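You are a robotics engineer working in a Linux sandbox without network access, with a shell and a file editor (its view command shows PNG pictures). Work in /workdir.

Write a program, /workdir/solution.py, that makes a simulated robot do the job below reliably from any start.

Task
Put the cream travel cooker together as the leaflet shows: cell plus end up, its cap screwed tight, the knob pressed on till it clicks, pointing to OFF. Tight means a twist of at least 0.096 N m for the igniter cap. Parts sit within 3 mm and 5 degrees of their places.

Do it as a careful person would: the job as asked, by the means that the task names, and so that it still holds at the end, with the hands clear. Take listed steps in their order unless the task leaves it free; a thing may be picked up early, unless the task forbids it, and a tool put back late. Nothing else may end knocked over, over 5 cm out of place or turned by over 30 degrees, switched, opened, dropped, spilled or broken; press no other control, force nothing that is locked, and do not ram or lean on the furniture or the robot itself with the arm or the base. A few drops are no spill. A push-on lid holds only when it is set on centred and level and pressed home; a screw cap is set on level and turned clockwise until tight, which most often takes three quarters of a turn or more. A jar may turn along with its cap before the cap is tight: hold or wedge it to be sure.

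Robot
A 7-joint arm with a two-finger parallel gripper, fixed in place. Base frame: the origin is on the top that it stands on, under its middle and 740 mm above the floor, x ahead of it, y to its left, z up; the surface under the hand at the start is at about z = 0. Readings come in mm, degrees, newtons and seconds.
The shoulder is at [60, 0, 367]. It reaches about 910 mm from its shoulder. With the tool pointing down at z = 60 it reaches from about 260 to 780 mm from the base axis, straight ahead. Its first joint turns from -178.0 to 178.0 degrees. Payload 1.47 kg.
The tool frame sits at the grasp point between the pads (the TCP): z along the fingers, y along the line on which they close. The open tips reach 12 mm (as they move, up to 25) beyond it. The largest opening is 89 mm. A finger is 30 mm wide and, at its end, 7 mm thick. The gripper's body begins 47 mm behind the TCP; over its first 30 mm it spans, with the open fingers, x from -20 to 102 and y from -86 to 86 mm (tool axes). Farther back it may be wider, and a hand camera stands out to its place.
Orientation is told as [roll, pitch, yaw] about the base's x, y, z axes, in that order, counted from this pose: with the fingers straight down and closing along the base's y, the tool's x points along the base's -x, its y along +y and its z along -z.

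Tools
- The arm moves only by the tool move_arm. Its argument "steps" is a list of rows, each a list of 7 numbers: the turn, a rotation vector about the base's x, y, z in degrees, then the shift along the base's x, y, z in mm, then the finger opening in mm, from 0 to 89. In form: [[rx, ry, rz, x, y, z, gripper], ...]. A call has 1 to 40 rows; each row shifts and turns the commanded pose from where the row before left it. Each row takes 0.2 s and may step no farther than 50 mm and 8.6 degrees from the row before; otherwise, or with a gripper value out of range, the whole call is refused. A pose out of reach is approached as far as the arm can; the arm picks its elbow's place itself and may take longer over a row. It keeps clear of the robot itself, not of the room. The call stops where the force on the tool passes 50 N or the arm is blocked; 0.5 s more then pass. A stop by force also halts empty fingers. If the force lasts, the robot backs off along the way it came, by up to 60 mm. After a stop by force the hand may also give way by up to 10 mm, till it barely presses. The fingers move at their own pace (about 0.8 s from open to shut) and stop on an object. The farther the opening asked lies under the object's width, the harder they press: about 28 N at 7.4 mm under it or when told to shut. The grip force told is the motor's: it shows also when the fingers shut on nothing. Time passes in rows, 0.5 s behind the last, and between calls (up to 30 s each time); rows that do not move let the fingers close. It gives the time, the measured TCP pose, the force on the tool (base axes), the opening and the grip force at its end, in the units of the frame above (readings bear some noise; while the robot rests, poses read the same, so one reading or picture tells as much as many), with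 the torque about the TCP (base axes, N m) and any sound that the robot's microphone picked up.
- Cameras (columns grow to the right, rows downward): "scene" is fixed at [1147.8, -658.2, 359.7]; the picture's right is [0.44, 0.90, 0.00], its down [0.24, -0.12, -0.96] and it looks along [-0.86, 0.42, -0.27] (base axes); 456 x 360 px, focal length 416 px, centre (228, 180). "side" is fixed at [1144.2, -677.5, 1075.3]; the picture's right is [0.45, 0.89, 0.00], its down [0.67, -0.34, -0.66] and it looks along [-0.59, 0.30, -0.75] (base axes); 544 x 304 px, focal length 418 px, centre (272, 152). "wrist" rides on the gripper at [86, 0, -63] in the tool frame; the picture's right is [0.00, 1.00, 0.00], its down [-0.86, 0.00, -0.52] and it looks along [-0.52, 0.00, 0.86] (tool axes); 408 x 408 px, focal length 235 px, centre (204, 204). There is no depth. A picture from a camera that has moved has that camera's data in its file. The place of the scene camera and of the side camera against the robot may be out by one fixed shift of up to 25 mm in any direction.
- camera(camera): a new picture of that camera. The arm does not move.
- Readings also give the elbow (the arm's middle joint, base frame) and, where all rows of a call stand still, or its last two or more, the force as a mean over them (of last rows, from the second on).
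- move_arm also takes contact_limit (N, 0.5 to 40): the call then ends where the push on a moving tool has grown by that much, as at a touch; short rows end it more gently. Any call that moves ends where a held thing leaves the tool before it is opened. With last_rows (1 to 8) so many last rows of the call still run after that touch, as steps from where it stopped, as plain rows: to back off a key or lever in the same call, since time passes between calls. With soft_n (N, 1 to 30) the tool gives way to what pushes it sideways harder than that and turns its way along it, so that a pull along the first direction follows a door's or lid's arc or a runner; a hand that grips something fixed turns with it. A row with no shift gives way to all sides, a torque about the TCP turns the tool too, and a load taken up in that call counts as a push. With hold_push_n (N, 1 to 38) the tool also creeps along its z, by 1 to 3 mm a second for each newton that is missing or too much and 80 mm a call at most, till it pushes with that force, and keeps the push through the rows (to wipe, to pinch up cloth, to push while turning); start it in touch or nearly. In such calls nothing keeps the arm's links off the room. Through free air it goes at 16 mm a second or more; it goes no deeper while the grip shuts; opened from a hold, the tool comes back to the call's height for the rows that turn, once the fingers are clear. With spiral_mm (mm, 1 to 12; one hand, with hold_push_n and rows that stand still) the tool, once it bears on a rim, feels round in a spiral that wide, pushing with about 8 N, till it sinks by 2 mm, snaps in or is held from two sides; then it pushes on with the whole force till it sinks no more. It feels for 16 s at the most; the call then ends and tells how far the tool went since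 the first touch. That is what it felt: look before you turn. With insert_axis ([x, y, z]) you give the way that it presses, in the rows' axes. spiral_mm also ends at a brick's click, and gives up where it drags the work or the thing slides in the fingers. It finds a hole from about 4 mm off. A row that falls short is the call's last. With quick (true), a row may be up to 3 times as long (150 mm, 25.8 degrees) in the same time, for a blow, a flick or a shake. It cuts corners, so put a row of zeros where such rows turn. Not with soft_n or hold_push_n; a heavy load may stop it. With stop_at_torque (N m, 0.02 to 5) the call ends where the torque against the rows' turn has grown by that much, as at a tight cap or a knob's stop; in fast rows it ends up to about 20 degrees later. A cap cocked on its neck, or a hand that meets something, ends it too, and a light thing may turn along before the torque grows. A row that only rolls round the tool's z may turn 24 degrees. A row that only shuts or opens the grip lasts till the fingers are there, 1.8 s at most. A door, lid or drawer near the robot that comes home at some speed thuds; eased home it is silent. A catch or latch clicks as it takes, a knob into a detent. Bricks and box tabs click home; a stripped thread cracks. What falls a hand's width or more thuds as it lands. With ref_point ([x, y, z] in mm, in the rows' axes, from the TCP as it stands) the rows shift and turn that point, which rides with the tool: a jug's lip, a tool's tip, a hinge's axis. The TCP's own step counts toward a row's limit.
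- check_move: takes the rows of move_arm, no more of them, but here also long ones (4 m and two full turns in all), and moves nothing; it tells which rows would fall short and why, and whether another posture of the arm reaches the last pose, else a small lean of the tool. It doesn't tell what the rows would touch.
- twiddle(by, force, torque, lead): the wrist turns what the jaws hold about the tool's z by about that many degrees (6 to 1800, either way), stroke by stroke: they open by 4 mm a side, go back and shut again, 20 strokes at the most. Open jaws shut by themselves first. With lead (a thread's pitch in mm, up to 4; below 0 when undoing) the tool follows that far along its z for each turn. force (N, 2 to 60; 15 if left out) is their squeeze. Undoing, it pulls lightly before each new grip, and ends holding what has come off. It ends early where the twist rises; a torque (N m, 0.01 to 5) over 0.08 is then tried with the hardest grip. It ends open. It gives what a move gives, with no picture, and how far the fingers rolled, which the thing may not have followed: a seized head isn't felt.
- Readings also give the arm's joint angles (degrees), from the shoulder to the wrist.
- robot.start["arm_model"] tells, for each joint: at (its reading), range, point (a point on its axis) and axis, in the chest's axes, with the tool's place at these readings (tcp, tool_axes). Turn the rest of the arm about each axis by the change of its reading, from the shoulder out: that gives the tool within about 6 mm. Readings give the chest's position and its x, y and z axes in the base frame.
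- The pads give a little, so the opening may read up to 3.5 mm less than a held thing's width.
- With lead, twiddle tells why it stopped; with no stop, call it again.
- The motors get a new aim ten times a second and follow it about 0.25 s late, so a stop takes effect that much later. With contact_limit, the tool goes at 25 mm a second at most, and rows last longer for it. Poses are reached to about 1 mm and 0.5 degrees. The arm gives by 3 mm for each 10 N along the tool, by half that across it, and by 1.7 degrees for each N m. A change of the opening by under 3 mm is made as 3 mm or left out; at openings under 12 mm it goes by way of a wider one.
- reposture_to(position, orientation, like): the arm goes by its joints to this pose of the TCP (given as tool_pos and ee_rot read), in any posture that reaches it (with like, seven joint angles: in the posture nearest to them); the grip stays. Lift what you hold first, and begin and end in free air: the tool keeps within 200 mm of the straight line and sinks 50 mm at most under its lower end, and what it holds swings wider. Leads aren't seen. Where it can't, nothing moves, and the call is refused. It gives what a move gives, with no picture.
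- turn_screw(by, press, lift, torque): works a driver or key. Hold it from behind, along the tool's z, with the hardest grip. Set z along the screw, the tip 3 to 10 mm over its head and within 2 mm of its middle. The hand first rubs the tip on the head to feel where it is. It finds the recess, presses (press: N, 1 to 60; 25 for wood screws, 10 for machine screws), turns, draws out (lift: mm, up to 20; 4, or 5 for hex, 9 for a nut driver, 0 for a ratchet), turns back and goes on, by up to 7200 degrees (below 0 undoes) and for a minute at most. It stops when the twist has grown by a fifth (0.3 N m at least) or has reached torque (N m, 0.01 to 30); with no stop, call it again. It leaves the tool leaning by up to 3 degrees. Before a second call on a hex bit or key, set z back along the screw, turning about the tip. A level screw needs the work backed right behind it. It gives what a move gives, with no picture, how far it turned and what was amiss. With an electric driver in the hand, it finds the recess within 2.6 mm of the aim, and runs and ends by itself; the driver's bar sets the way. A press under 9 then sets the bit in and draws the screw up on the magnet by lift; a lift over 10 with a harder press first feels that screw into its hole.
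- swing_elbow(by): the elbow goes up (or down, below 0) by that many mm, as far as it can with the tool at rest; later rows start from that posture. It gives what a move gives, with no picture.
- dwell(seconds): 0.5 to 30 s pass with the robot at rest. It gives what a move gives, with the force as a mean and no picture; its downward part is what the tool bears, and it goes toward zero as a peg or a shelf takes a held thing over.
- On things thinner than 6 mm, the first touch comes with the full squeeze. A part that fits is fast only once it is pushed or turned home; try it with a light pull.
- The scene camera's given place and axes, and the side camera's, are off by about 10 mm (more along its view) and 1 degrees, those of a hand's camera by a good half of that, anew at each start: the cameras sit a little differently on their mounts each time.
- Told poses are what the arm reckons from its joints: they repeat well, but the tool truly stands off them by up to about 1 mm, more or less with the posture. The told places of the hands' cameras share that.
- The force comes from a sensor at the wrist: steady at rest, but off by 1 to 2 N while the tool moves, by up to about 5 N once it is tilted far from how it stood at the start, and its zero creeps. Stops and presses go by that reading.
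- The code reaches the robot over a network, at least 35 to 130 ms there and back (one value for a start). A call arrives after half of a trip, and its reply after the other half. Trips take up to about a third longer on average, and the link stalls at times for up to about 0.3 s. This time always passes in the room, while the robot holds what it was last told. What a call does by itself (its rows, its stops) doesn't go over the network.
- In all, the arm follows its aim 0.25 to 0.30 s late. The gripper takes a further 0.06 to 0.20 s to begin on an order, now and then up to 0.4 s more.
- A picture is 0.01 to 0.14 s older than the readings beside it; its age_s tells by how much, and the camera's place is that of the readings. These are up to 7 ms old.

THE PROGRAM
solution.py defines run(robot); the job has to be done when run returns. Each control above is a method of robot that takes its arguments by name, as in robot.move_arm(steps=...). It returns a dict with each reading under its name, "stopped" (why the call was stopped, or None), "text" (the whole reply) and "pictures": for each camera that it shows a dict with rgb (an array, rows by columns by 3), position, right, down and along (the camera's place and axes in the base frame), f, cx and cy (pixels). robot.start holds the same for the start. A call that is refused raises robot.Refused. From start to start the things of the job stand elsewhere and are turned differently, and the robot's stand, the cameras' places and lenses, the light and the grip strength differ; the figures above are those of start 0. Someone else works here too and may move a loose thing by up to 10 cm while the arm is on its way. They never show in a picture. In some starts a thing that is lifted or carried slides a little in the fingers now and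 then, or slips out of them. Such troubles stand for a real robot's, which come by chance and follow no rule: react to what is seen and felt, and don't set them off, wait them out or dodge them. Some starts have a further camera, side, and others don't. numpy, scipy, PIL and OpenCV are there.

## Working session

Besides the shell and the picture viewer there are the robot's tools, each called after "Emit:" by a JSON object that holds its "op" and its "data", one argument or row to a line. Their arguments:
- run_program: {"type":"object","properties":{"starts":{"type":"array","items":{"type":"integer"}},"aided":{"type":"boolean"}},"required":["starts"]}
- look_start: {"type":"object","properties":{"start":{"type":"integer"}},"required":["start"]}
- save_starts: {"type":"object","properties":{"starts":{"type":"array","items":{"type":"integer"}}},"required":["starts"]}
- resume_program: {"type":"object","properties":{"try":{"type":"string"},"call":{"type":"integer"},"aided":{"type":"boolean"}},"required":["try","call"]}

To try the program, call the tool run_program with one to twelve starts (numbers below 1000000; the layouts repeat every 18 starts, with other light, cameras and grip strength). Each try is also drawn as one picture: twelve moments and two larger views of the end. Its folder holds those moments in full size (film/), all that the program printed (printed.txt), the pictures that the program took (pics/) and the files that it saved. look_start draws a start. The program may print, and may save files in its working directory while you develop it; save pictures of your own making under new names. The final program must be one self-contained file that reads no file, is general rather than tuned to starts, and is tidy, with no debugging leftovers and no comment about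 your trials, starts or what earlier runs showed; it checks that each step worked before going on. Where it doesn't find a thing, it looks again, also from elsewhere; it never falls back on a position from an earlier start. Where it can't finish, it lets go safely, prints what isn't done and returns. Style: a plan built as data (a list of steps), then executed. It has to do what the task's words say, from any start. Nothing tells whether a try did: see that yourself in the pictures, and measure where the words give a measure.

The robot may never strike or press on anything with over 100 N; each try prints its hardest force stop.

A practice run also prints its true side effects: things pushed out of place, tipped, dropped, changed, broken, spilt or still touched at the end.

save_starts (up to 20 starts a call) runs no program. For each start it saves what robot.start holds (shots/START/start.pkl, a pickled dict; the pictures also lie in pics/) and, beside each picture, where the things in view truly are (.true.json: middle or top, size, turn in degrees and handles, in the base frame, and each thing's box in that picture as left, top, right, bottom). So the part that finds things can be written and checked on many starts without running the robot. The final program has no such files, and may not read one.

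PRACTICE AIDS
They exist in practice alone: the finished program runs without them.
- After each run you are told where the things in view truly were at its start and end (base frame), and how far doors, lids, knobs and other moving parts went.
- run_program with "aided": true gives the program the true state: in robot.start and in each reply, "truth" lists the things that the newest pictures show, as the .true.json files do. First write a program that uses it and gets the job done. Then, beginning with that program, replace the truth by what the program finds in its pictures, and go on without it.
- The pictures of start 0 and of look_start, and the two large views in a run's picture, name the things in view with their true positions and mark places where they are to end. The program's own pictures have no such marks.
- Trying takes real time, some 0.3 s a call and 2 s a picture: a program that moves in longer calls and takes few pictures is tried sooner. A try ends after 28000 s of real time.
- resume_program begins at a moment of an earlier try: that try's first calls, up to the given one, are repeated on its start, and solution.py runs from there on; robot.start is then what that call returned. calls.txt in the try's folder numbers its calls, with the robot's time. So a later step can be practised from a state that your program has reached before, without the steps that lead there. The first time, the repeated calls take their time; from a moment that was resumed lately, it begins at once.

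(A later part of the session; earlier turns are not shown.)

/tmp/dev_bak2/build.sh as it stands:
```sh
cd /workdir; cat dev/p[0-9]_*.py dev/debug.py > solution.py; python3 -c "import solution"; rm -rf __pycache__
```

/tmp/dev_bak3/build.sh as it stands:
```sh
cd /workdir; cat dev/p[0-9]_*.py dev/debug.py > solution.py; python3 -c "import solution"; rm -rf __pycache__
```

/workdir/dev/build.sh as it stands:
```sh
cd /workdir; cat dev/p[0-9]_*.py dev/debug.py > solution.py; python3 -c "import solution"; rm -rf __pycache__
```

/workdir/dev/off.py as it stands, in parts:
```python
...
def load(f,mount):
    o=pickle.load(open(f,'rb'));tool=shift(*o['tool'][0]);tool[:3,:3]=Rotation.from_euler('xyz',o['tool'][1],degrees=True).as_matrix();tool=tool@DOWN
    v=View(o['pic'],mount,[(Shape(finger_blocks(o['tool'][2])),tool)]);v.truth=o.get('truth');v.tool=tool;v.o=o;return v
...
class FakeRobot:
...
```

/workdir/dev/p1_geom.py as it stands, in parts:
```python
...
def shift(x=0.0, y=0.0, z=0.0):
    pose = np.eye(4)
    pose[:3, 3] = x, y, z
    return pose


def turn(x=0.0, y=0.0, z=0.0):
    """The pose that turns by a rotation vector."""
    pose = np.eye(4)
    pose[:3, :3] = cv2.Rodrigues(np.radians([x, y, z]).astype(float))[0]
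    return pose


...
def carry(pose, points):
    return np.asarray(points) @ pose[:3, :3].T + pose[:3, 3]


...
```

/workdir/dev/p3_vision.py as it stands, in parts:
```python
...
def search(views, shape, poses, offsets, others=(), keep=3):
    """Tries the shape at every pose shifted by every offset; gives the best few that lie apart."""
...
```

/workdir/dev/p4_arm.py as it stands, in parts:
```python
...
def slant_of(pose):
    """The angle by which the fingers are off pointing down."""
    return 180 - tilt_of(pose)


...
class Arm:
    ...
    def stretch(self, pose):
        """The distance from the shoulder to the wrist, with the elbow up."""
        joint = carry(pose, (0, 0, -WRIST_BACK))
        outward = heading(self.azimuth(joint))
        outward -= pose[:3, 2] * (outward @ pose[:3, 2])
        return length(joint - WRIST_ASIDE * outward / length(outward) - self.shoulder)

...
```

Emit:
{"op": "resume_program", "data": {
  "try": "016_start52",
  "call": 105,
  "aided": true
}}

```text
start 52: the program ran to its end; ended at 204 s after 2 calls; force stops 0; side effects: none; picture: runs/017_start52/film.png
truly, at the start (base frame, mm): cream travel cooker middle [606.0, -89.0, 42.0], turned 137.0 degrees; steel spill bowl middle [354.0, 13.0, 21.0], turned 136.0 degrees; grey burner middle [256.0, 76.0, 27.0], turned 136.0 degrees; brass flame crown middle [317.0, 136.0, 14.0], turned 136.0 degrees; black trivet middle [820.0, -291.0, 35.0], turned 153.0 degrees; igniter cell middle [467.0, 75.0, 33.0], turned 136.0 degrees; igniter cap middle [399.0, 108.0, 16.0], turned 103.0 degrees; red gas knob middle [369.0, 180.0, 15.0], turned -174.0 degrees; cooker leaflet middle [467.0, -411.0, 133.0], turned 121.0 degrees; cell holder middle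 [467.0, 75.0, 15.0], turned 136.0 degrees; second draining tray middle [359.0, 75.0, 6.0], turned 136.0 degrees
truly, at the end (base frame, mm): cream travel cooker middle [606.0, -89.0, 42.0], turned 137.0 degrees; steel spill bowl middle [638.0, -102.0, 71.0], turned 124.0 degrees; grey burner middle [639.0, -103.0, 77.0], turned 64.0 degrees; brass flame crown middle [639.0, -103.0, 103.0], turned 139.0 degrees; black trivet middle [820.0, -291.0, 35.0], turned 153.0 degrees; igniter cell middle [467.0, 75.0, 33.0], turned 136.0 degrees; igniter cap middle [399.0, 108.0, 16.0], turned 103.0 degrees; red gas knob middle [369.0, 180.0, 15.0], turned -174.0 degrees; first draining tray middle [820.0, -291.0, 6.0], turned 141.0 degrees; cooker leaflet middle [467.0, -411.0, 133.0], turned 121.0 degrees; letter p block middle [885.0, -576.0, 13.0], turned 127.0 degrees; letter r block middle [821.0, -600.0, 13.0], turned 49.0 degrees; letter a block middle [864.0, -642.0, 13.0], turned 33.0 degrees; letter z block middle [930.0, -621.0, 13.0], turned 55.0 degrees; letter s block middle [797.0, -664.0, 13.0], turned 148.0 degrees
start [ 760. -246.  164.] [  -0.   22. -162.] q [-58.  80.  74.  64. -68.  60. -17.] elbow [ 257. -220.  403.] t 201.3 None
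time: 201.3
tool_pos: [759.5, -246.5, 164.4]
ee_rot: [-0.1, 21.8, -161.6]
ft_force: [-0.3, -0.5, -1.0]
mean force: [0.0, -0.95, -0.78]
wrist_torque: [0.08, -0.09, 0.02]
finger_gap: 88.8
grasp_force: 0.1
joint angles: [-58.1, 80.2, 74.2, 64.0, -67.6, 59.5, -17.4]
elbow: [256.9, -219.9, 402.7]
joints allow a turn about the tool's z of: [200.0, -160.0]
chest position: [-0.1, 0.2, 366.9]
chest axes: [[1.0, 0.0, 0.0], [0.0, 1.0, 0.0], [0.0, 0.0, 1.0]]
stops so far: 1
swing [ 760. -247.  165.] [  -0.   22. -162.] q [-36.  57.  21.  68.  -4.  42. -42.] elbow [ 291. -144.  487.] t 203.2 None
['elbow: [290.9, -144.0, 487.0]', 'out of reach, approached as far as the arm can: row 1', 'chest position: [-0.1, 0.2, 366.9]', 'chest axes: [[1.0, 0.0, 0.0], [0.0, 1.0, 0.0], [0.0, 0.0, 1.0]]', 'stops so far: 1']
swing [ 760. -246.  165.] [  -0.   22. -162.] q [-27.  55.   7.  68.  13.  42. -51.] elbow [ 303. -117.  494.] t 204.3 None
['elbow: [303.1, -116.9, 494.1]', 'out of reach, approached as far as the arm can: row 1', 'chest position: [-0.1, 0.2, 366.9]', 'chest axes: [[1.0, 0.0, 0.0], [0.0, 1.0, 0.0], [0.0, 0.0, 1.0]]', 'stops so far: 1']
```

```bash
cd /workdir; cat > solution.py <<'E'
import numpy as np
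from scipy.spatial.transform import Rotation as R
def run(robot):
    def show(t,o): print(t,np.round(o['tool_pos'],1),np.round(o['ee_rot']),'q',np.round(o['joint angles']),'elbow',np.round(o['elbow']),'t',o['time'],o.get('stopped'))
    o=robot.start; show('start',o); p,r=o['tool_pos'],o['ee_rot']; g=0 if o['grasp_force']>5 else 89
    for by in (300,300):
        o=robot.swing_elbow(by=by); show('swing',o)
    q=list(o['joint angles']); az=np.degrees(np.arctan2(p[1],p[0]-60))
    like=[az,q[1],0,q[3],0,q[5],-((r[2]+180-az+180)%360-180)]
    o=robot.reposture_to(position=list(p),orientation=list(r),like=[float(x) for x in like]); show('reposture',o)
    for dz in ((-20,-20,-20,20,20,20,20,20) if g else (20,20,20,20)):
        o=robot.move_arm(steps=[[0,0,0,0,0,dz/2,g]]*2); show('move',o)
E
python3 -c "
import pickle;print(pickle.load(open('shots/0/start.pkl','rb'))['arm_model'])"; sed -n 158,175p runs/016_start43/log.txt | cut -c1-200 | grep -v "#"
```

```text
{'at': [-45.82, -16.14, 28.44, 126.08, 8.03, 68.52, 158.69], 'range': [[-175.0, 175.0], [-116.0, 118.0], [-175.0, 175.0], [-3.0, 181.0], [-175.0, 175.0], [-95.0, 178.0], [-175.0, 175.0]], 'point': [[60.0, 0.0, 0.0], [60.0, 0.0, 0.0], [3.3, 58.4, 281.5], [52.1, 44.0, 294.3], [379.0, -72.0, 239.5], [379.0, -72.0, 239.5], [449.5, -99.8, 142.4]], 'axis': [[0.0, 0.0, 1.0], [0.7172, 0.6969, 0.0], [-0.1937, 0.1993, 0.9606], [0.3119, 0.9409, -0.1324], [0.8658, -0.3388, -0.3682], [0.3634, 0.9316, -0.0026], [-0.003, -0.0016, -1.0]], 'slides': [False, False, False, False, False, False, False], 'tcp': [449.0, -100.0, -7.4], 'tool_axes': [[-1.0, 0.0, 0.003], [0.0, 1.0, -0.0016], [-0.003, -0.0016, -1.0]]}
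81 t164 4x[-0 0 0 -45] g89  -> [333.8 -65.0 78.0] [0.1 0.1 110.0] F[0.1 -0.3 0.0] T[0.06 -0.01 -0.01] gap 88.4/0 q [33 165 76] el652 
82 pic
83 t166 3x[0 0 0 0] g76  -> [333.8 -65.0 78.0] [0.1 0.2 110.1] F[-0.1 -0.2 -0.2] T[0.03 -0.03 0.00] gap 75.6/0 q [33 165 76] el652 
84 t169 13x[0 -0 0 -50] g76 {'contact_limit': 5} -> [333.5 -65.0 27.5] [0.1 0.2 110.1] F[0.0 -0.4 0.0] T[0.07 -0.02 0.00] gap 75.6/0 q [-4 159 100] el618 
85 pic
86 t171 3x[0 0 0 0] g0  -> [333.4 -65.0 27.7] [0.0 0.2 110.1] F[0.1 -0.3 0.0] T[0.03 -0.06 0.00] gap 57.6/28 q [-4 159 100] el618 
87 pic
88 t174 10x[0 0 0 35] g0 {'contact_limit': 9} -> [333.4 -65.2 63.5] [0.0 0.2 110.1] F[-0.1 -0.2 -1.5] T[0.04 -0.03 -0.01] gap 57.2/27 q [19 164 84] el644 
89 pic
90 t176 3x[0 0 0 15] g0  -> [333.8 -65.2 78.2] [0.1 0.1 110.1] F[0.1 -0.2 -1.6] T[0.03 0.00 -0.01] gap 57.2/28 q [31 165 75] el652 
```

Emit:
{"op": "resume_program", "data": {
  "try": "016_start52",
  "call": 51,
  "aided": true
}}

```text
start 52: the program ran to its end; ended at 128 s after 11 calls; force stops 0; side effects: none; picture: runs/018_start52/film.png
truly, at the start (base frame, mm): cream travel cooker middle [606.0, -89.0, 42.0], turned 137.0 degrees; steel spill bowl middle [354.0, 13.0, 21.0], turned 136.0 degrees; grey burner middle [256.0, 76.0, 27.0], turned 136.0 degrees; brass flame crown middle [317.0, 136.0, 14.0], turned 136.0 degrees; black trivet middle [820.0, -291.0, 35.0], turned 153.0 degrees; igniter cell middle [467.0, 75.0, 33.0], turned 136.0 degrees; igniter cap middle [399.0, 108.0, 16.0], turned 103.0 degrees; red gas knob middle [369.0, 180.0, 15.0], turned -174.0 degrees; cooker leaflet middle [467.0, -411.0, 133.0], turned 121.0 degrees; cell holder middle [467.0, 75.0, 15.0], turned 136.0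 degrees; second draining tray middle [359.0, 75.0, 6.0], turned 136.0 degrees
truly, at the end (base frame, mm): cream travel cooker middle [606.0, -89.0, 42.0], turned 137.0 degrees; steel spill bowl middle [638.0, -102.0, 71.0], turned 124.0 degrees; grey burner middle [256.0, 76.0, 27.0], turned 136.0 degrees; brass flame crown middle [317.0, 136.0, 14.0], turned 136.0 degrees; black trivet middle [820.0, -291.0, 35.0], turned 153.0 degrees; igniter cell middle [467.0, 75.0, 33.0], turned 136.0 degrees; igniter cap middle [399.0, 108.0, 16.0], turned 103.0 degrees; red gas knob middle [369.0, 180.0, 15.0], turned -174.0 degrees; second draining tray middle [359.0, 75.0, 6.0], turned 136.0 degrees; cell holder middle [467.0, 75.0, 15.0], turned 136.0 degrees
start [272.7  80.3 145.8] [   0.   -8. -160.] q [-17. -26.  45. 169.  28.  42. -19.] elbow [-18.  63. 647.] t 116.4 None
swing [271.7  80.1 145.4] [   0.   -8. -160.] q [-10. -24.  37. 170.  23.  40. -15.] elbow [-12.  45. 652.] t 117.4 None
swing [271.8  80.  145.4] [   0.   -8. -160.] q [  4. -21.  20. 170.  12.  38.  -8.] elbow [  1.  14. 658.] t 118.6 None
reposture [273.1  80.3 145.7] [   0.   -8. -160.] q [ 20. -20.   1. 170.   1.  37.   0.] elbow [ 13. -15. 661.] t 119.8 None
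move [272.5  80.2 125.5] [   0.   -8. -160.] q [ 19. -14.   2. 171.   1.  32.   0.] elbow [ 40.  -6. 664.] t 120.8 None
move [272.6  80.7 105.8] [   0.   -8. -160.] q [ 19.  -8.   2. 171.   1.  25.   0.] elbow [ 69.   5. 665.] t 121.8 None
move [272.6  80.4  85.3] [   0.   -8. -160.] q [ 19.  -2.   2. 170.   0.  19.   0.] elbow [101.  16. 661.] t 122.9 None
move [272.6  80.1 105.9] [   0.   -8. -160.] q [ 19.  -8.   2. 171.   1.  25.   0.] elbow [ 68.   5. 665.] t 123.9 None
move [272.2  80.1 125.5] [   0.   -8. -160.] q [ 19. -14.   2. 171.   1.  31.   0.] elbow [ 39.  -6. 664.] t 124.9 None
move [272.7  79.9 145.8] [   0.   -8. -160.] q [ 19. -20.   2. 170.   1.  38.   0.] elbow [ 11. -15. 660.] t 125.9 None
move [272.5  79.9 165.7] [   0.   -8. -160.] q [ 19. -25.   2. 170.   1.  43.   0.] elbow [-13. -24. 655.] t 127.0 None
move [272.1  79.7 186.2] [   0.   -8. -160.] q [ 19. -30.   2. 168.   1.  49.   0.] elbow [-34. -31. 648.] t 128.0 None
```

Emit:
{"op": "resume_program", "data": {
  "try": "016_start52",
  "call": 70,
  "aided": true
}}

```text
start 52: the program crashed; ended at 145 s after 3 calls; force stops 0; side effects: st burner is still touched; picture: runs/019_start52/film.png
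truly, at the start (base frame, mm): cream travel cooker middle [606.0, -89.0, 42.0], turned 137.0 degrees; steel spill bowl middle [354.0, 13.0, 21.0], turned 136.0 degrees; grey burner middle [256.0, 76.0, 27.0], turned 136.0 degrees; brass flame crown middle [317.0, 136.0, 14.0], turned 136.0 degrees; black trivet middle [820.0, -291.0, 35.0], turned 153.0 degrees; igniter cell middle [467.0, 75.0, 33.0], turned 136.0 degrees; igniter cap middle [399.0, 108.0, 16.0], turned 103.0 degrees; red gas knob middle [369.0, 180.0, 15.0], turned -174.0 degrees; cooker leaflet middle [467.0, -411.0, 133.0], turned 121.0 degrees; cell holder middle [467.0, 75.0, 15.0], turned 136.0 degrees; second draining tray middle [359.0, 75.0, 6.0], turned 136.0 degrees
truly, at the end (base frame, mm): cream travel cooker middle [606.0, -89.0, 42.0], turned 137.0 degrees; steel spill bowl middle [638.0, -102.0, 71.0], turned 124.0 degrees; grey burner middle [256.0, 76.0, 92.0], turned 137.0 degrees; brass flame crown middle [317.0, 136.0, 14.0], turned 136.0 degrees; black trivet middle [820.0, -291.0, 35.0], turned 153.0 degrees; igniter cell middle [467.0, 75.0, 33.0], turned 136.0 degrees; igniter cap middle [399.0, 108.0, 16.0], turned 103.0 degrees; red gas knob middle [369.0, 180.0, 15.0], turned -174.0 degrees; second draining tray middle [359.0, 75.0, 6.0], turned 136.0 degrees; cell holder middle [467.0, 75.0, 15.0], turned 136.0 degrees
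start [258.3  78.3 116.5] [  -0.   -8. -120.] q [-89.  63.  95. 168. -77.  72.  16.] elbow [ 117. -258.  504.] t 143.1 None
swing [258.3  78.3 116.4] [  -0.   -8. -120.] q [-89.  63.  95. 168. -77.  72.  16.] elbow [ 117. -258.  504.] t 144.0 None
swing [258.3  78.3 116.4] [  -0.   -8. -120.] q [-89.  63.  95. 168. -77.  72.  16.] elbow [ 117. -258.  504.] t 144.9 None
Traceback (most recent call last):
  File "solution.py", line 10, in run
    o=robot.reposture_to(position=list(p),orientation=list(r),like=[float(x) for x in like]); show('reposture',o)
Refused: it found no way there; nothing moved
```

```bash
cd /workdir; sh dev/build.sh; cat > /tmp/a.py <<'E'
exec(open('/workdir/dev/off.py').read())
arm=Arm(FakeRobot)
for d in sorted(glob.glob('runs/01[456]*')):
    rows=[];cur=''
    for l in open(d+'/log.txt'):
        if '# == ' in l: cur=l.split('== ')[1][:20]
        m=re.search(r'^(\d+) t.*-> \[(.*?)\] \[(.*?)\].* q \[(.*?)\] el(\d+)',l)
        if m:
            arm.reading=dict(tool_pos=[float(x) for x in m.group(2).split()],ee_rot=[float(x) for x in m.group(3).split()])
            rows.append((int(m.group(1)),round(arm.stretch(arm.pose)),[int(x) for x in m.group(4).split()][:2],int(m.group(5)),round(slant_of(arm.pose)),'blocked' in l))
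    j=[(a,b) for a,b in zip(rows,rows[1:]) if b[1]<260 and a[1]<260 and abs(a[3]-b[3])>60]
    print(d[5:],'min',min(rows,key=itemgetter(1))[:5],'maxq3',max(abs(r[2][0]) for r in rows),'blocked',[r[:5] for r in rows if r[5]],'jumps',j)
E
python3 /tmp/a.py
```

```text
014_start0 min (104, 259, [41, 157], 658, 0) maxq3 66 blocked [] jumps []
014_start3 min (50, 163, [20, 175], 664, 8) maxq3 50 blocked [] jumps []
014_start4 min (50, 174, [44, 173], 662, 8) maxq3 53 blocked [] jumps []
014_start5 min (50, 145, [31, 178], 661, 8) maxq3 110 blocked [] jumps []
014_start6 min (32, 147, [32, 177], 656, 0) maxq3 40 blocked [(31, 152, [37, 177], 662, 0)] jumps []
014_start7 min (52, 162, [41, 175], 661, 8) maxq3 53 blocked [] jumps []
014_start8 min (52, 158, [27, 176], 663, 8) maxq3 56 blocked [] jumps []
014_start9 min (52, 159, [24, 176], 663, 15) maxq3 51 blocked [] jumps []
015_start11 min (72, 168, [45, 173], 657, 0) maxq3 59 blocked [] jumps []
015_start12 min (60, 194, [49, 169], 658, 15) maxq3 119 blocked [] jumps []
015_start13 min (58, 174, [45, 173], 662, 15) maxq3 59 blocked [] jumps []
015_start3 min (60, 196, [21, 169], 664, 15) maxq3 50 blocked [] jumps []
015_start6 min (60, 173, [42, 173], 658, 8) maxq3 47 blocked [] jumps []
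015_start9 min (72, 167, [42, 173], 658, 0) maxq3 51 blocked [] jumps []
016_start24 min (62, 176, [41, 172], 659, 8) maxq3 41 blocked [] jumps []
016_start36 min (117, 236, [51, 161], 661, 15) maxq3 57 blocked [] jumps []
016_start37 min (62, 174, [24, 173], 658, 8) maxq3 53 blocked [] jumps []
016_start38 min (62, 183, [38, 171], 660, 15) maxq3 55 blocked [] jumps []
016_start40 min (70, 167, [43, 173], 658, 8) maxq3 60 blocked [(56, 181, [56, 171], 661, 8)] jumps []
016_start41 min (62, 178, [28, 172], 661, 15) maxq3 62 blocked [] jumps []
016_start43 min (62, 199, [112, 167], 646, 15) maxq3 139 blocked [(76, 205, [69, 166], 656, 0)] jumps [((51, 224, [81, 159], 554, 15, False), (53, 210, [84, 165], 648, 15, False))]
016_start46 min (62, 199, [62, 168], 652, 22) maxq3 75 blocked [] jumps []
016_start50 min (97, 227, [27, 163], 661, 0) maxq3 51 blocked [] jumps []
016_start51 min (39, 190, [-2, 170], 664, 0) maxq3 44 blocked [] jumps []
016_start52 min (70, 165, [95, 168], 504, 8) maxq3 95 blocked [(56, 179, [54, 172], 662, 8), (110, 611, [70, 58], 384, 22)] jumps [((68, 168, [88, 168], 610, 8, False), (70, 165, [95, 168], 504, 8, False))]
016_start53 min (62, 177, [45, 172], 657, 8) maxq3 56 blocked [] jumps []
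```

```bash
cd /workdir; cat > /tmp/a.py <<'E'
exec(open('/workdir/dev/off.py').read())
M=FakeRobot.start['arm_model']
def fk(q):
    T=np.eye(4)
    for a,p,ax,x in zip(M['at'],M['point'],M['axis'],q): T=T@shift(*p)@turn(*(x-a)*np.array(ax))@shift(*-np.array(p))
    return carry(T,M['tcp'])+[0,0,367]
for a,b in (([-17,-26,45,169,28,42,-19],[20,-20,1,170,1,37,0]),([4,-21,20,170,12,38,-8],[20,-20,1,170,1,37,0]),([-58,80,74,64,-68,60,-17],[-27,55,7,68,13,42,-51]),([-36,57,21,68,-4,42,-42],[-27,55,7,68,13,42,-51])):
    print([ (fk(q)-fk(a)).round() for q in np.linspace(a,b,3)])
E
python3 /tmp/a.py
```

```text
[array([0., 0., 0.]), array([5., 4., 7.]), array([4., 4., 1.])]
[array([0., 0., 0.]), array([2., 1., 2.]), array([3., 2., 1.])]
[array([0., 0., 0.]), array([-17.,  69., -64.]), array([ 0.,  2., -3.])]
[array([0., 0., 0.]), array([ 0.,  2., -2.]), array([3., 2., 3.])]
```

```bash
cd /workdir; echo "== 24"; grep -n -A14 "^74 t" runs/016_start24/log.txt | grep -v "pic$" | cut -c1-200; for s in 52 40 38; do echo == $s; grep -n -B8 "TROUBLE the cooker had" runs/016_start$s/log.txt | grep -v "pic$" | cut -c1-170; done; for s in 38 41; do echo == $s; grep -n -B42 -A28 "TROUBLE the knob does" runs/016_start$s/log.txt | grep "# knob\|# seated\|snap\|TROUBLE\|# == .*\(press\|inspect\)$" | cut -c1-200; done
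```

```text
== 24
143:74 t154 21x[137 8 411 -33] g89  -> [335.7 95.2 124.2] [0.3 -0.4 -89.9] F[-0.3 0.0 0.4] T[0.00 -0.05 -0.01] gap 88.7/0 q [40 165 -79] el663 
145-   # crown [335.2 95.5 4.0] yaw 0.0 zax [0.0 -0.0] 0.60   ERR [1.2 -0.5 -0.0] yaw 103.0 true tilt 0
146-   # grasp [335.2 95.5 28.2] yaw 0.0 zax [-0.0 0.0] 4.43 -19.14 0.00 0.00 0.00
147-76 t158 15x[-90 -1 0 -45] g89  -> [336.0 95.6 78.3] [0.3 -0.1 -180.0] F[0.1 0.3 -0.1] T[-0.05 0.02 -0.01] gap 88.7/0 q [30 163 38] el650 
149-   # crown [335.6 95.7 4.0] yaw -0.0 zax [-0.0 -0.0] 0.66   ERR [1.6 -0.3 -0.0] yaw 103.0 true tilt 0
150-78 t159 3x[0 0 0 0] g76  -> [336.0 95.6 78.2] [0.3 -0.1 -180.0] F[0.3 0.1 -0.4] T[-0.01 0.04 -0.01] gap 76.2/0 q [30 163 38] el650 
151-79 t163 13x[-0 -0 0 -50] g76 {'contact_limit': 5} -> [336.0 94.6 27.6] [0.3 -0.1 -180.0] F[0.0 0.2 -0.2] T[-0.03 0.00 -0.01] gap 76.2/0 q [0 157 60] el617 
153-   # crown [335.8 95.9 4.0] yaw -0.0 zax [-0.0 -0.0] 0.67   ERR [1.8 -0.1 -0.0] yaw 103.0 true tilt 0
154-81 t165 3x[0 0 0 0] g0  -> [337.1 96.6 30.9] [-0.8 0.0 -180.0] F[0.6 0.3 12.5] T[0.35 0.13 -0.03] gap 56.8/28 q [3 158 58] el619 
156-   # hold [-1.3 0.3 26.9] yaw -0.0 zax [-0.0 -0.8] 
157-   # crown [335.8 96.7 4.0] yaw 0.0 zax [-0.0 -0.0]    ERR [0.8 -0.3 -0.0] yaw 101.0 true tilt 0
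== 52
363-   # cooker [638.9 -104.1 -0.0] yaw 137.3 zax [-0.0 0.0] 0.69   ERR [1.2 -1.8 -0.0] yaw 0.3 true tilt 0
364-184 t322 12x[0 0 -0 -50] g45 {'contact_limit': 5} -> [506.7 -57.2 107.9] [0.2 0.2 -157.4] F[-0.2 -0.2 -0.4] T[0.04 -0.02 -0.01] gap 45.2/0 q [68 128 14] el539 !! hard
366-   # cooker [638.9 -103.9 -0.0] yaw 137.3 zax [-0.0 0.0] 0.34   ERR [1.1 -1.6 -0.0] yaw 0.3 true tilt 0
367-186 t324 5x[0 0 0 45] g45  -> [507.3 -57.4 152.4] [0.2 0.2 -157.4] F[-0.6 -0.5 -0.7] T[0.09 -0.07 -0.02] gap 45.2/0 q [76 128 11] el556 !! hardest press of base, trun
368-187 t326 9x[-31 147 -30 130] g45  -> [654.2 -87.2 283.1] [0.2 0.0 171.4] F[-0.2 -0.3 -0.4] T[0.05 -0.01 -0.01] gap 45.2/0 q [69 85 26] el548 !! hardest press of base,
370-   # cooker [639.1 -103.9 -0.0] yaw 137.3 zax [-0.0 0.0] 0.58   ERR [1.4 -1.6 -0.0] yaw 0.3 true tilt 0
371:   # TROUBLE the cooker had to be found anew
--
431-216 t433 16x[0 0 -0 -20] g0 {'contact_limit': 3} -> [582.1 28.5 107.7] [0.0 -0.2 167.7] F[-0.5 -0.7 -0.3] T[0.11 -0.06 -0.01] gap 32.3/28 q [-10 116 9] el594 !! harde
432-   # proud [582.8 27.4 72.5] yaw 137.7 zax [-0.0 0.2] -0.52
434-   # cooker [638.9 -102.6 -0.0] yaw 137.5 zax [-0.0 0.0] 0.30   ERR [1.2 0.5 -0.0] yaw 0.5 true tilt 0
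435-218 t435 5x[0 0 0 45] g0  -> [581.8 27.9 152.8] [0.0 -0.2 167.7] F[-0.4 -0.5 -1.1] T[0.07 -0.05 -0.02] gap 32.3/28 q [-11 116 10] el612 !! hardest press of base, trun
436-219 t438 9x[4 72 -114 130] g0  -> [654.4 -85.8 283.1] [-0.1 0.0 171.6] F[-0.3 -0.1 -1.3] T[0.02 -0.02 -0.02] gap 32.3/28 q [-13 88 -4] el602 !! hardest press of base,
438-   # cooker [638.8 -103.5 -0.0] yaw 137.5 zax [-0.0 0.0] 0.54   ERR [1.0 -1.3 -0.0] yaw 0.5 true tilt 0
439:   # TROUBLE the cooker had to be found anew
== 40
348-   # cooker [602.6 -116.9 -0.0] yaw 140.4 zax [-0.0 0.0] 0.67   ERR [2.2 -0.3 -0.0] yaw -0.6 true tilt 0
349-177 t304 12x[-0 0 0 -50] g45 {'contact_limit': 5} -> [468.3 -77.0 107.7] [0.1 0.0 -160.6] F[0.3 0.0 -0.3] T[-0.02 0.03 0.00] gap 45.1/0 q [44 139 -5] el623 
351-   # cooker [602.3 -116.9 -0.0] yaw 140.4 zax [-0.0 0.0] 0.35   ERR [1.8 -0.3 -0.0] yaw -0.6 true tilt 0
352-179 t306 5x[0 0 0 45] g45  -> [468.2 -76.7 152.9] [0.1 0.0 -160.6] F[0.3 0.1 -0.2] T[-0.04 0.03 -0.01] gap 45.1/0 q [54 140 -14] el644 
353-180 t308 9x[-30 148 -26 130] g45  -> [616.7 -103.5 283.3] [-0.1 0.3 169.8] F[0.2 0.3 -0.5] T[-0.06 0.01 -0.01] gap 45.1/0 q [46 97 14] el611 
355-   # cooker [603.4 -116.8 -0.0] yaw 140.5 zax [-0.0 0.0] 0.57   ERR [3.0 -0.3 -0.0] yaw -0.5 true tilt 0
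356:   # TROUBLE the cooker had to be found anew
== 38
427-221 t473 16x[-0 -0 -0 -20] g0 {'contact_limit': 3} -> [273.3 -336.4 106.5] [0.1 -0.4 -138.2] F[0.3 -0.2 0.5] T[0.04 0.02 -0.02] gap 32.4/28 q [-17 144 -106] el639 !! 
428-   # proud [273.2 -338.5 73.0] yaw -169.5 zax [-0.0 0.1] 0.04
430-   # cooker [410.5 -371.9 -0.0] yaw -169.5 zax [-0.0 -0.0] 0.34   ERR [0.0 -0.7 -0.0] yaw 0.5 true tilt 0
431-223 t475 5x[0 0 0 45] g0  -> [273.9 -336.1 151.0] [0.1 -0.4 -138.2] F[0.3 -0.2 0.2] T[0.04 0.03 -0.03] gap 32.4/27 q [-20 144 -102] el653 
432-224 t478 15x[-92 130 -73 132] g0  -> [403.7 -408.8 283.5] [0.0 0.1 130.1] F[0.2 -0.3 0.3] T[0.05 0.02 0.00] gap 32.4/28 q [-25 106 -5] el636 
434-   # cooker [410.5 -371.9 -0.0] yaw -169.7 zax [-0.0 -0.0] 0.55   ERR [-0.0 -0.7 -0.0] yaw 0.3 true tilt 0
435:   # TROUBLE the cooker had to be found anew
== 38
467-   # seated [0.1 -0.1 0.5] yaw 1.7 zax [0.2 -0.2] 0.63
468-   # knob [272.9 -337.8 72.5] yaw -167.9 zax [-0.2 0.2] 0.63   ERR [-0.1 -0.8 -0.5] yaw 1.1 true tilt 0
481-254 t530 3x[0 -0 1 -2] g0  -> [274.2 -337.7 104.1] [0.1 1.0 150.4] F[-2.1 4.9 31.7] T[0.20 0.11 -0.03] gap 32.4/28 q [-21 144 -40] el637 !! heard: snap
492-   # == press the knob on, pointing to OFF inspect
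495-   # seated [-0.0 -0.3 -0.7] yaw -3.4 zax [-0.0 0.1] 0.68
496-   # knob [272.7 -337.5 71.3] yaw -173.0 zax [0.0 -0.1] 0.68   ERR [-0.3 -0.5 -0.7] yaw -0.0 true tilt 0
503-   # seated [-0.7 0.3 -0.1] yaw -3.1 zax [-0.1 -0.1] 0.61
504-   # knob [273.4 -338.0 71.9] yaw -172.6 zax [0.1 0.1] 0.61 tilt 0.16 0.51 0.66 0.60   ERR [0.4 -1.0 -0.1] yaw 0.4 true tilt 0
505:   # TROUBLE the knob does not sit as it should
512-   # == press the knob on, pointing to OFF press
519-   # seated [-0.0 -0.1 -0.7] yaw -3.2 zax [0.2 -0.2] 0.60
520-   # knob [273.0 -337.7 71.3] yaw -172.8 zax [-0.3 0.2] 0.60   ERR [-0.0 -0.7 -0.7] yaw 0.2 true tilt 0
526-   # == press the knob on, pointing to OFF inspect
529-   # seated [0.1 -0.2 -1.1] yaw -0.6 zax [0.1 -0.2] 0.67
530-   # knob [272.7 -337.7 70.9] yaw -170.2 zax [-0.1 0.2] 0.67   ERR [-0.3 -0.7 -1.1] yaw 0.8 true tilt 0
== 41
415-   # seated [-0.4 0.3 0.0] yaw 1.4 zax [0.1 0.3] 0.58
416-   # knob [569.7 11.3 72.0] yaw 131.3 zax [-0.3 -0.1] 0.58   ERR [-2.4 -1.7 -1.0] yaw 0.3 true tilt 0
432-225 t425 3x[0 -1 -0 -2] g0  -> [570.4 11.8 103.0] [0.2 0.9 -150.1] F[-2.3 0.3 27.9] T[0.16 0.10 -0.01] gap 32.4/28 q [-10 120 -36] el599 !! heard: snap
442-   # == press the knob on, pointing to OFF inspect
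445-   # seated [-0.1 0.6 -1.0] yaw 3.7 zax [-0.1 -0.1] 0.63
446-   # knob [569.1 11.4 71.0] yaw 133.6 zax [0.1 -0.0] 0.63   ERR [-2.8 -1.6 -1.0] yaw 0.6 true tilt 0
454-   # seated [-0.5 0.1 0.2] yaw 3.1 zax [0.9 0.4] 0.57
455-   # knob [569.8 11.5 72.2] yaw 133.0 zax [-0.9 0.5] 0.57 tilt 1.01 0.53 0.62 0.55   ERR [-2.4 -1.5 0.2] yaw 0.0 true tilt 0
456:   # TROUBLE the knob does not sit as it should
463-   # == press the knob on, pointing to OFF press
470-   # seated [-0.1 0.3 -1.0] yaw 3.3 zax [0.0 0.4] 0.58
471-   # knob [569.4 11.5 71.0] yaw 133.2 zax [-0.3 -0.2] 0.58   ERR [-2.6 -1.6 -1.0] yaw 0.2 true tilt 0
478-   # == press the knob on, pointing to OFF inspect
481-   # seated [-0.2 0.6 -1.1] yaw 0.4 zax [-0.1 -0.1] 0.65
482-   # knob [569.2 11.5 70.9] yaw 130.3 zax [0.1 0.0] 0.65   ERR [-2.7 -1.5 -1.1] yaw 0.3 true tilt 0
```

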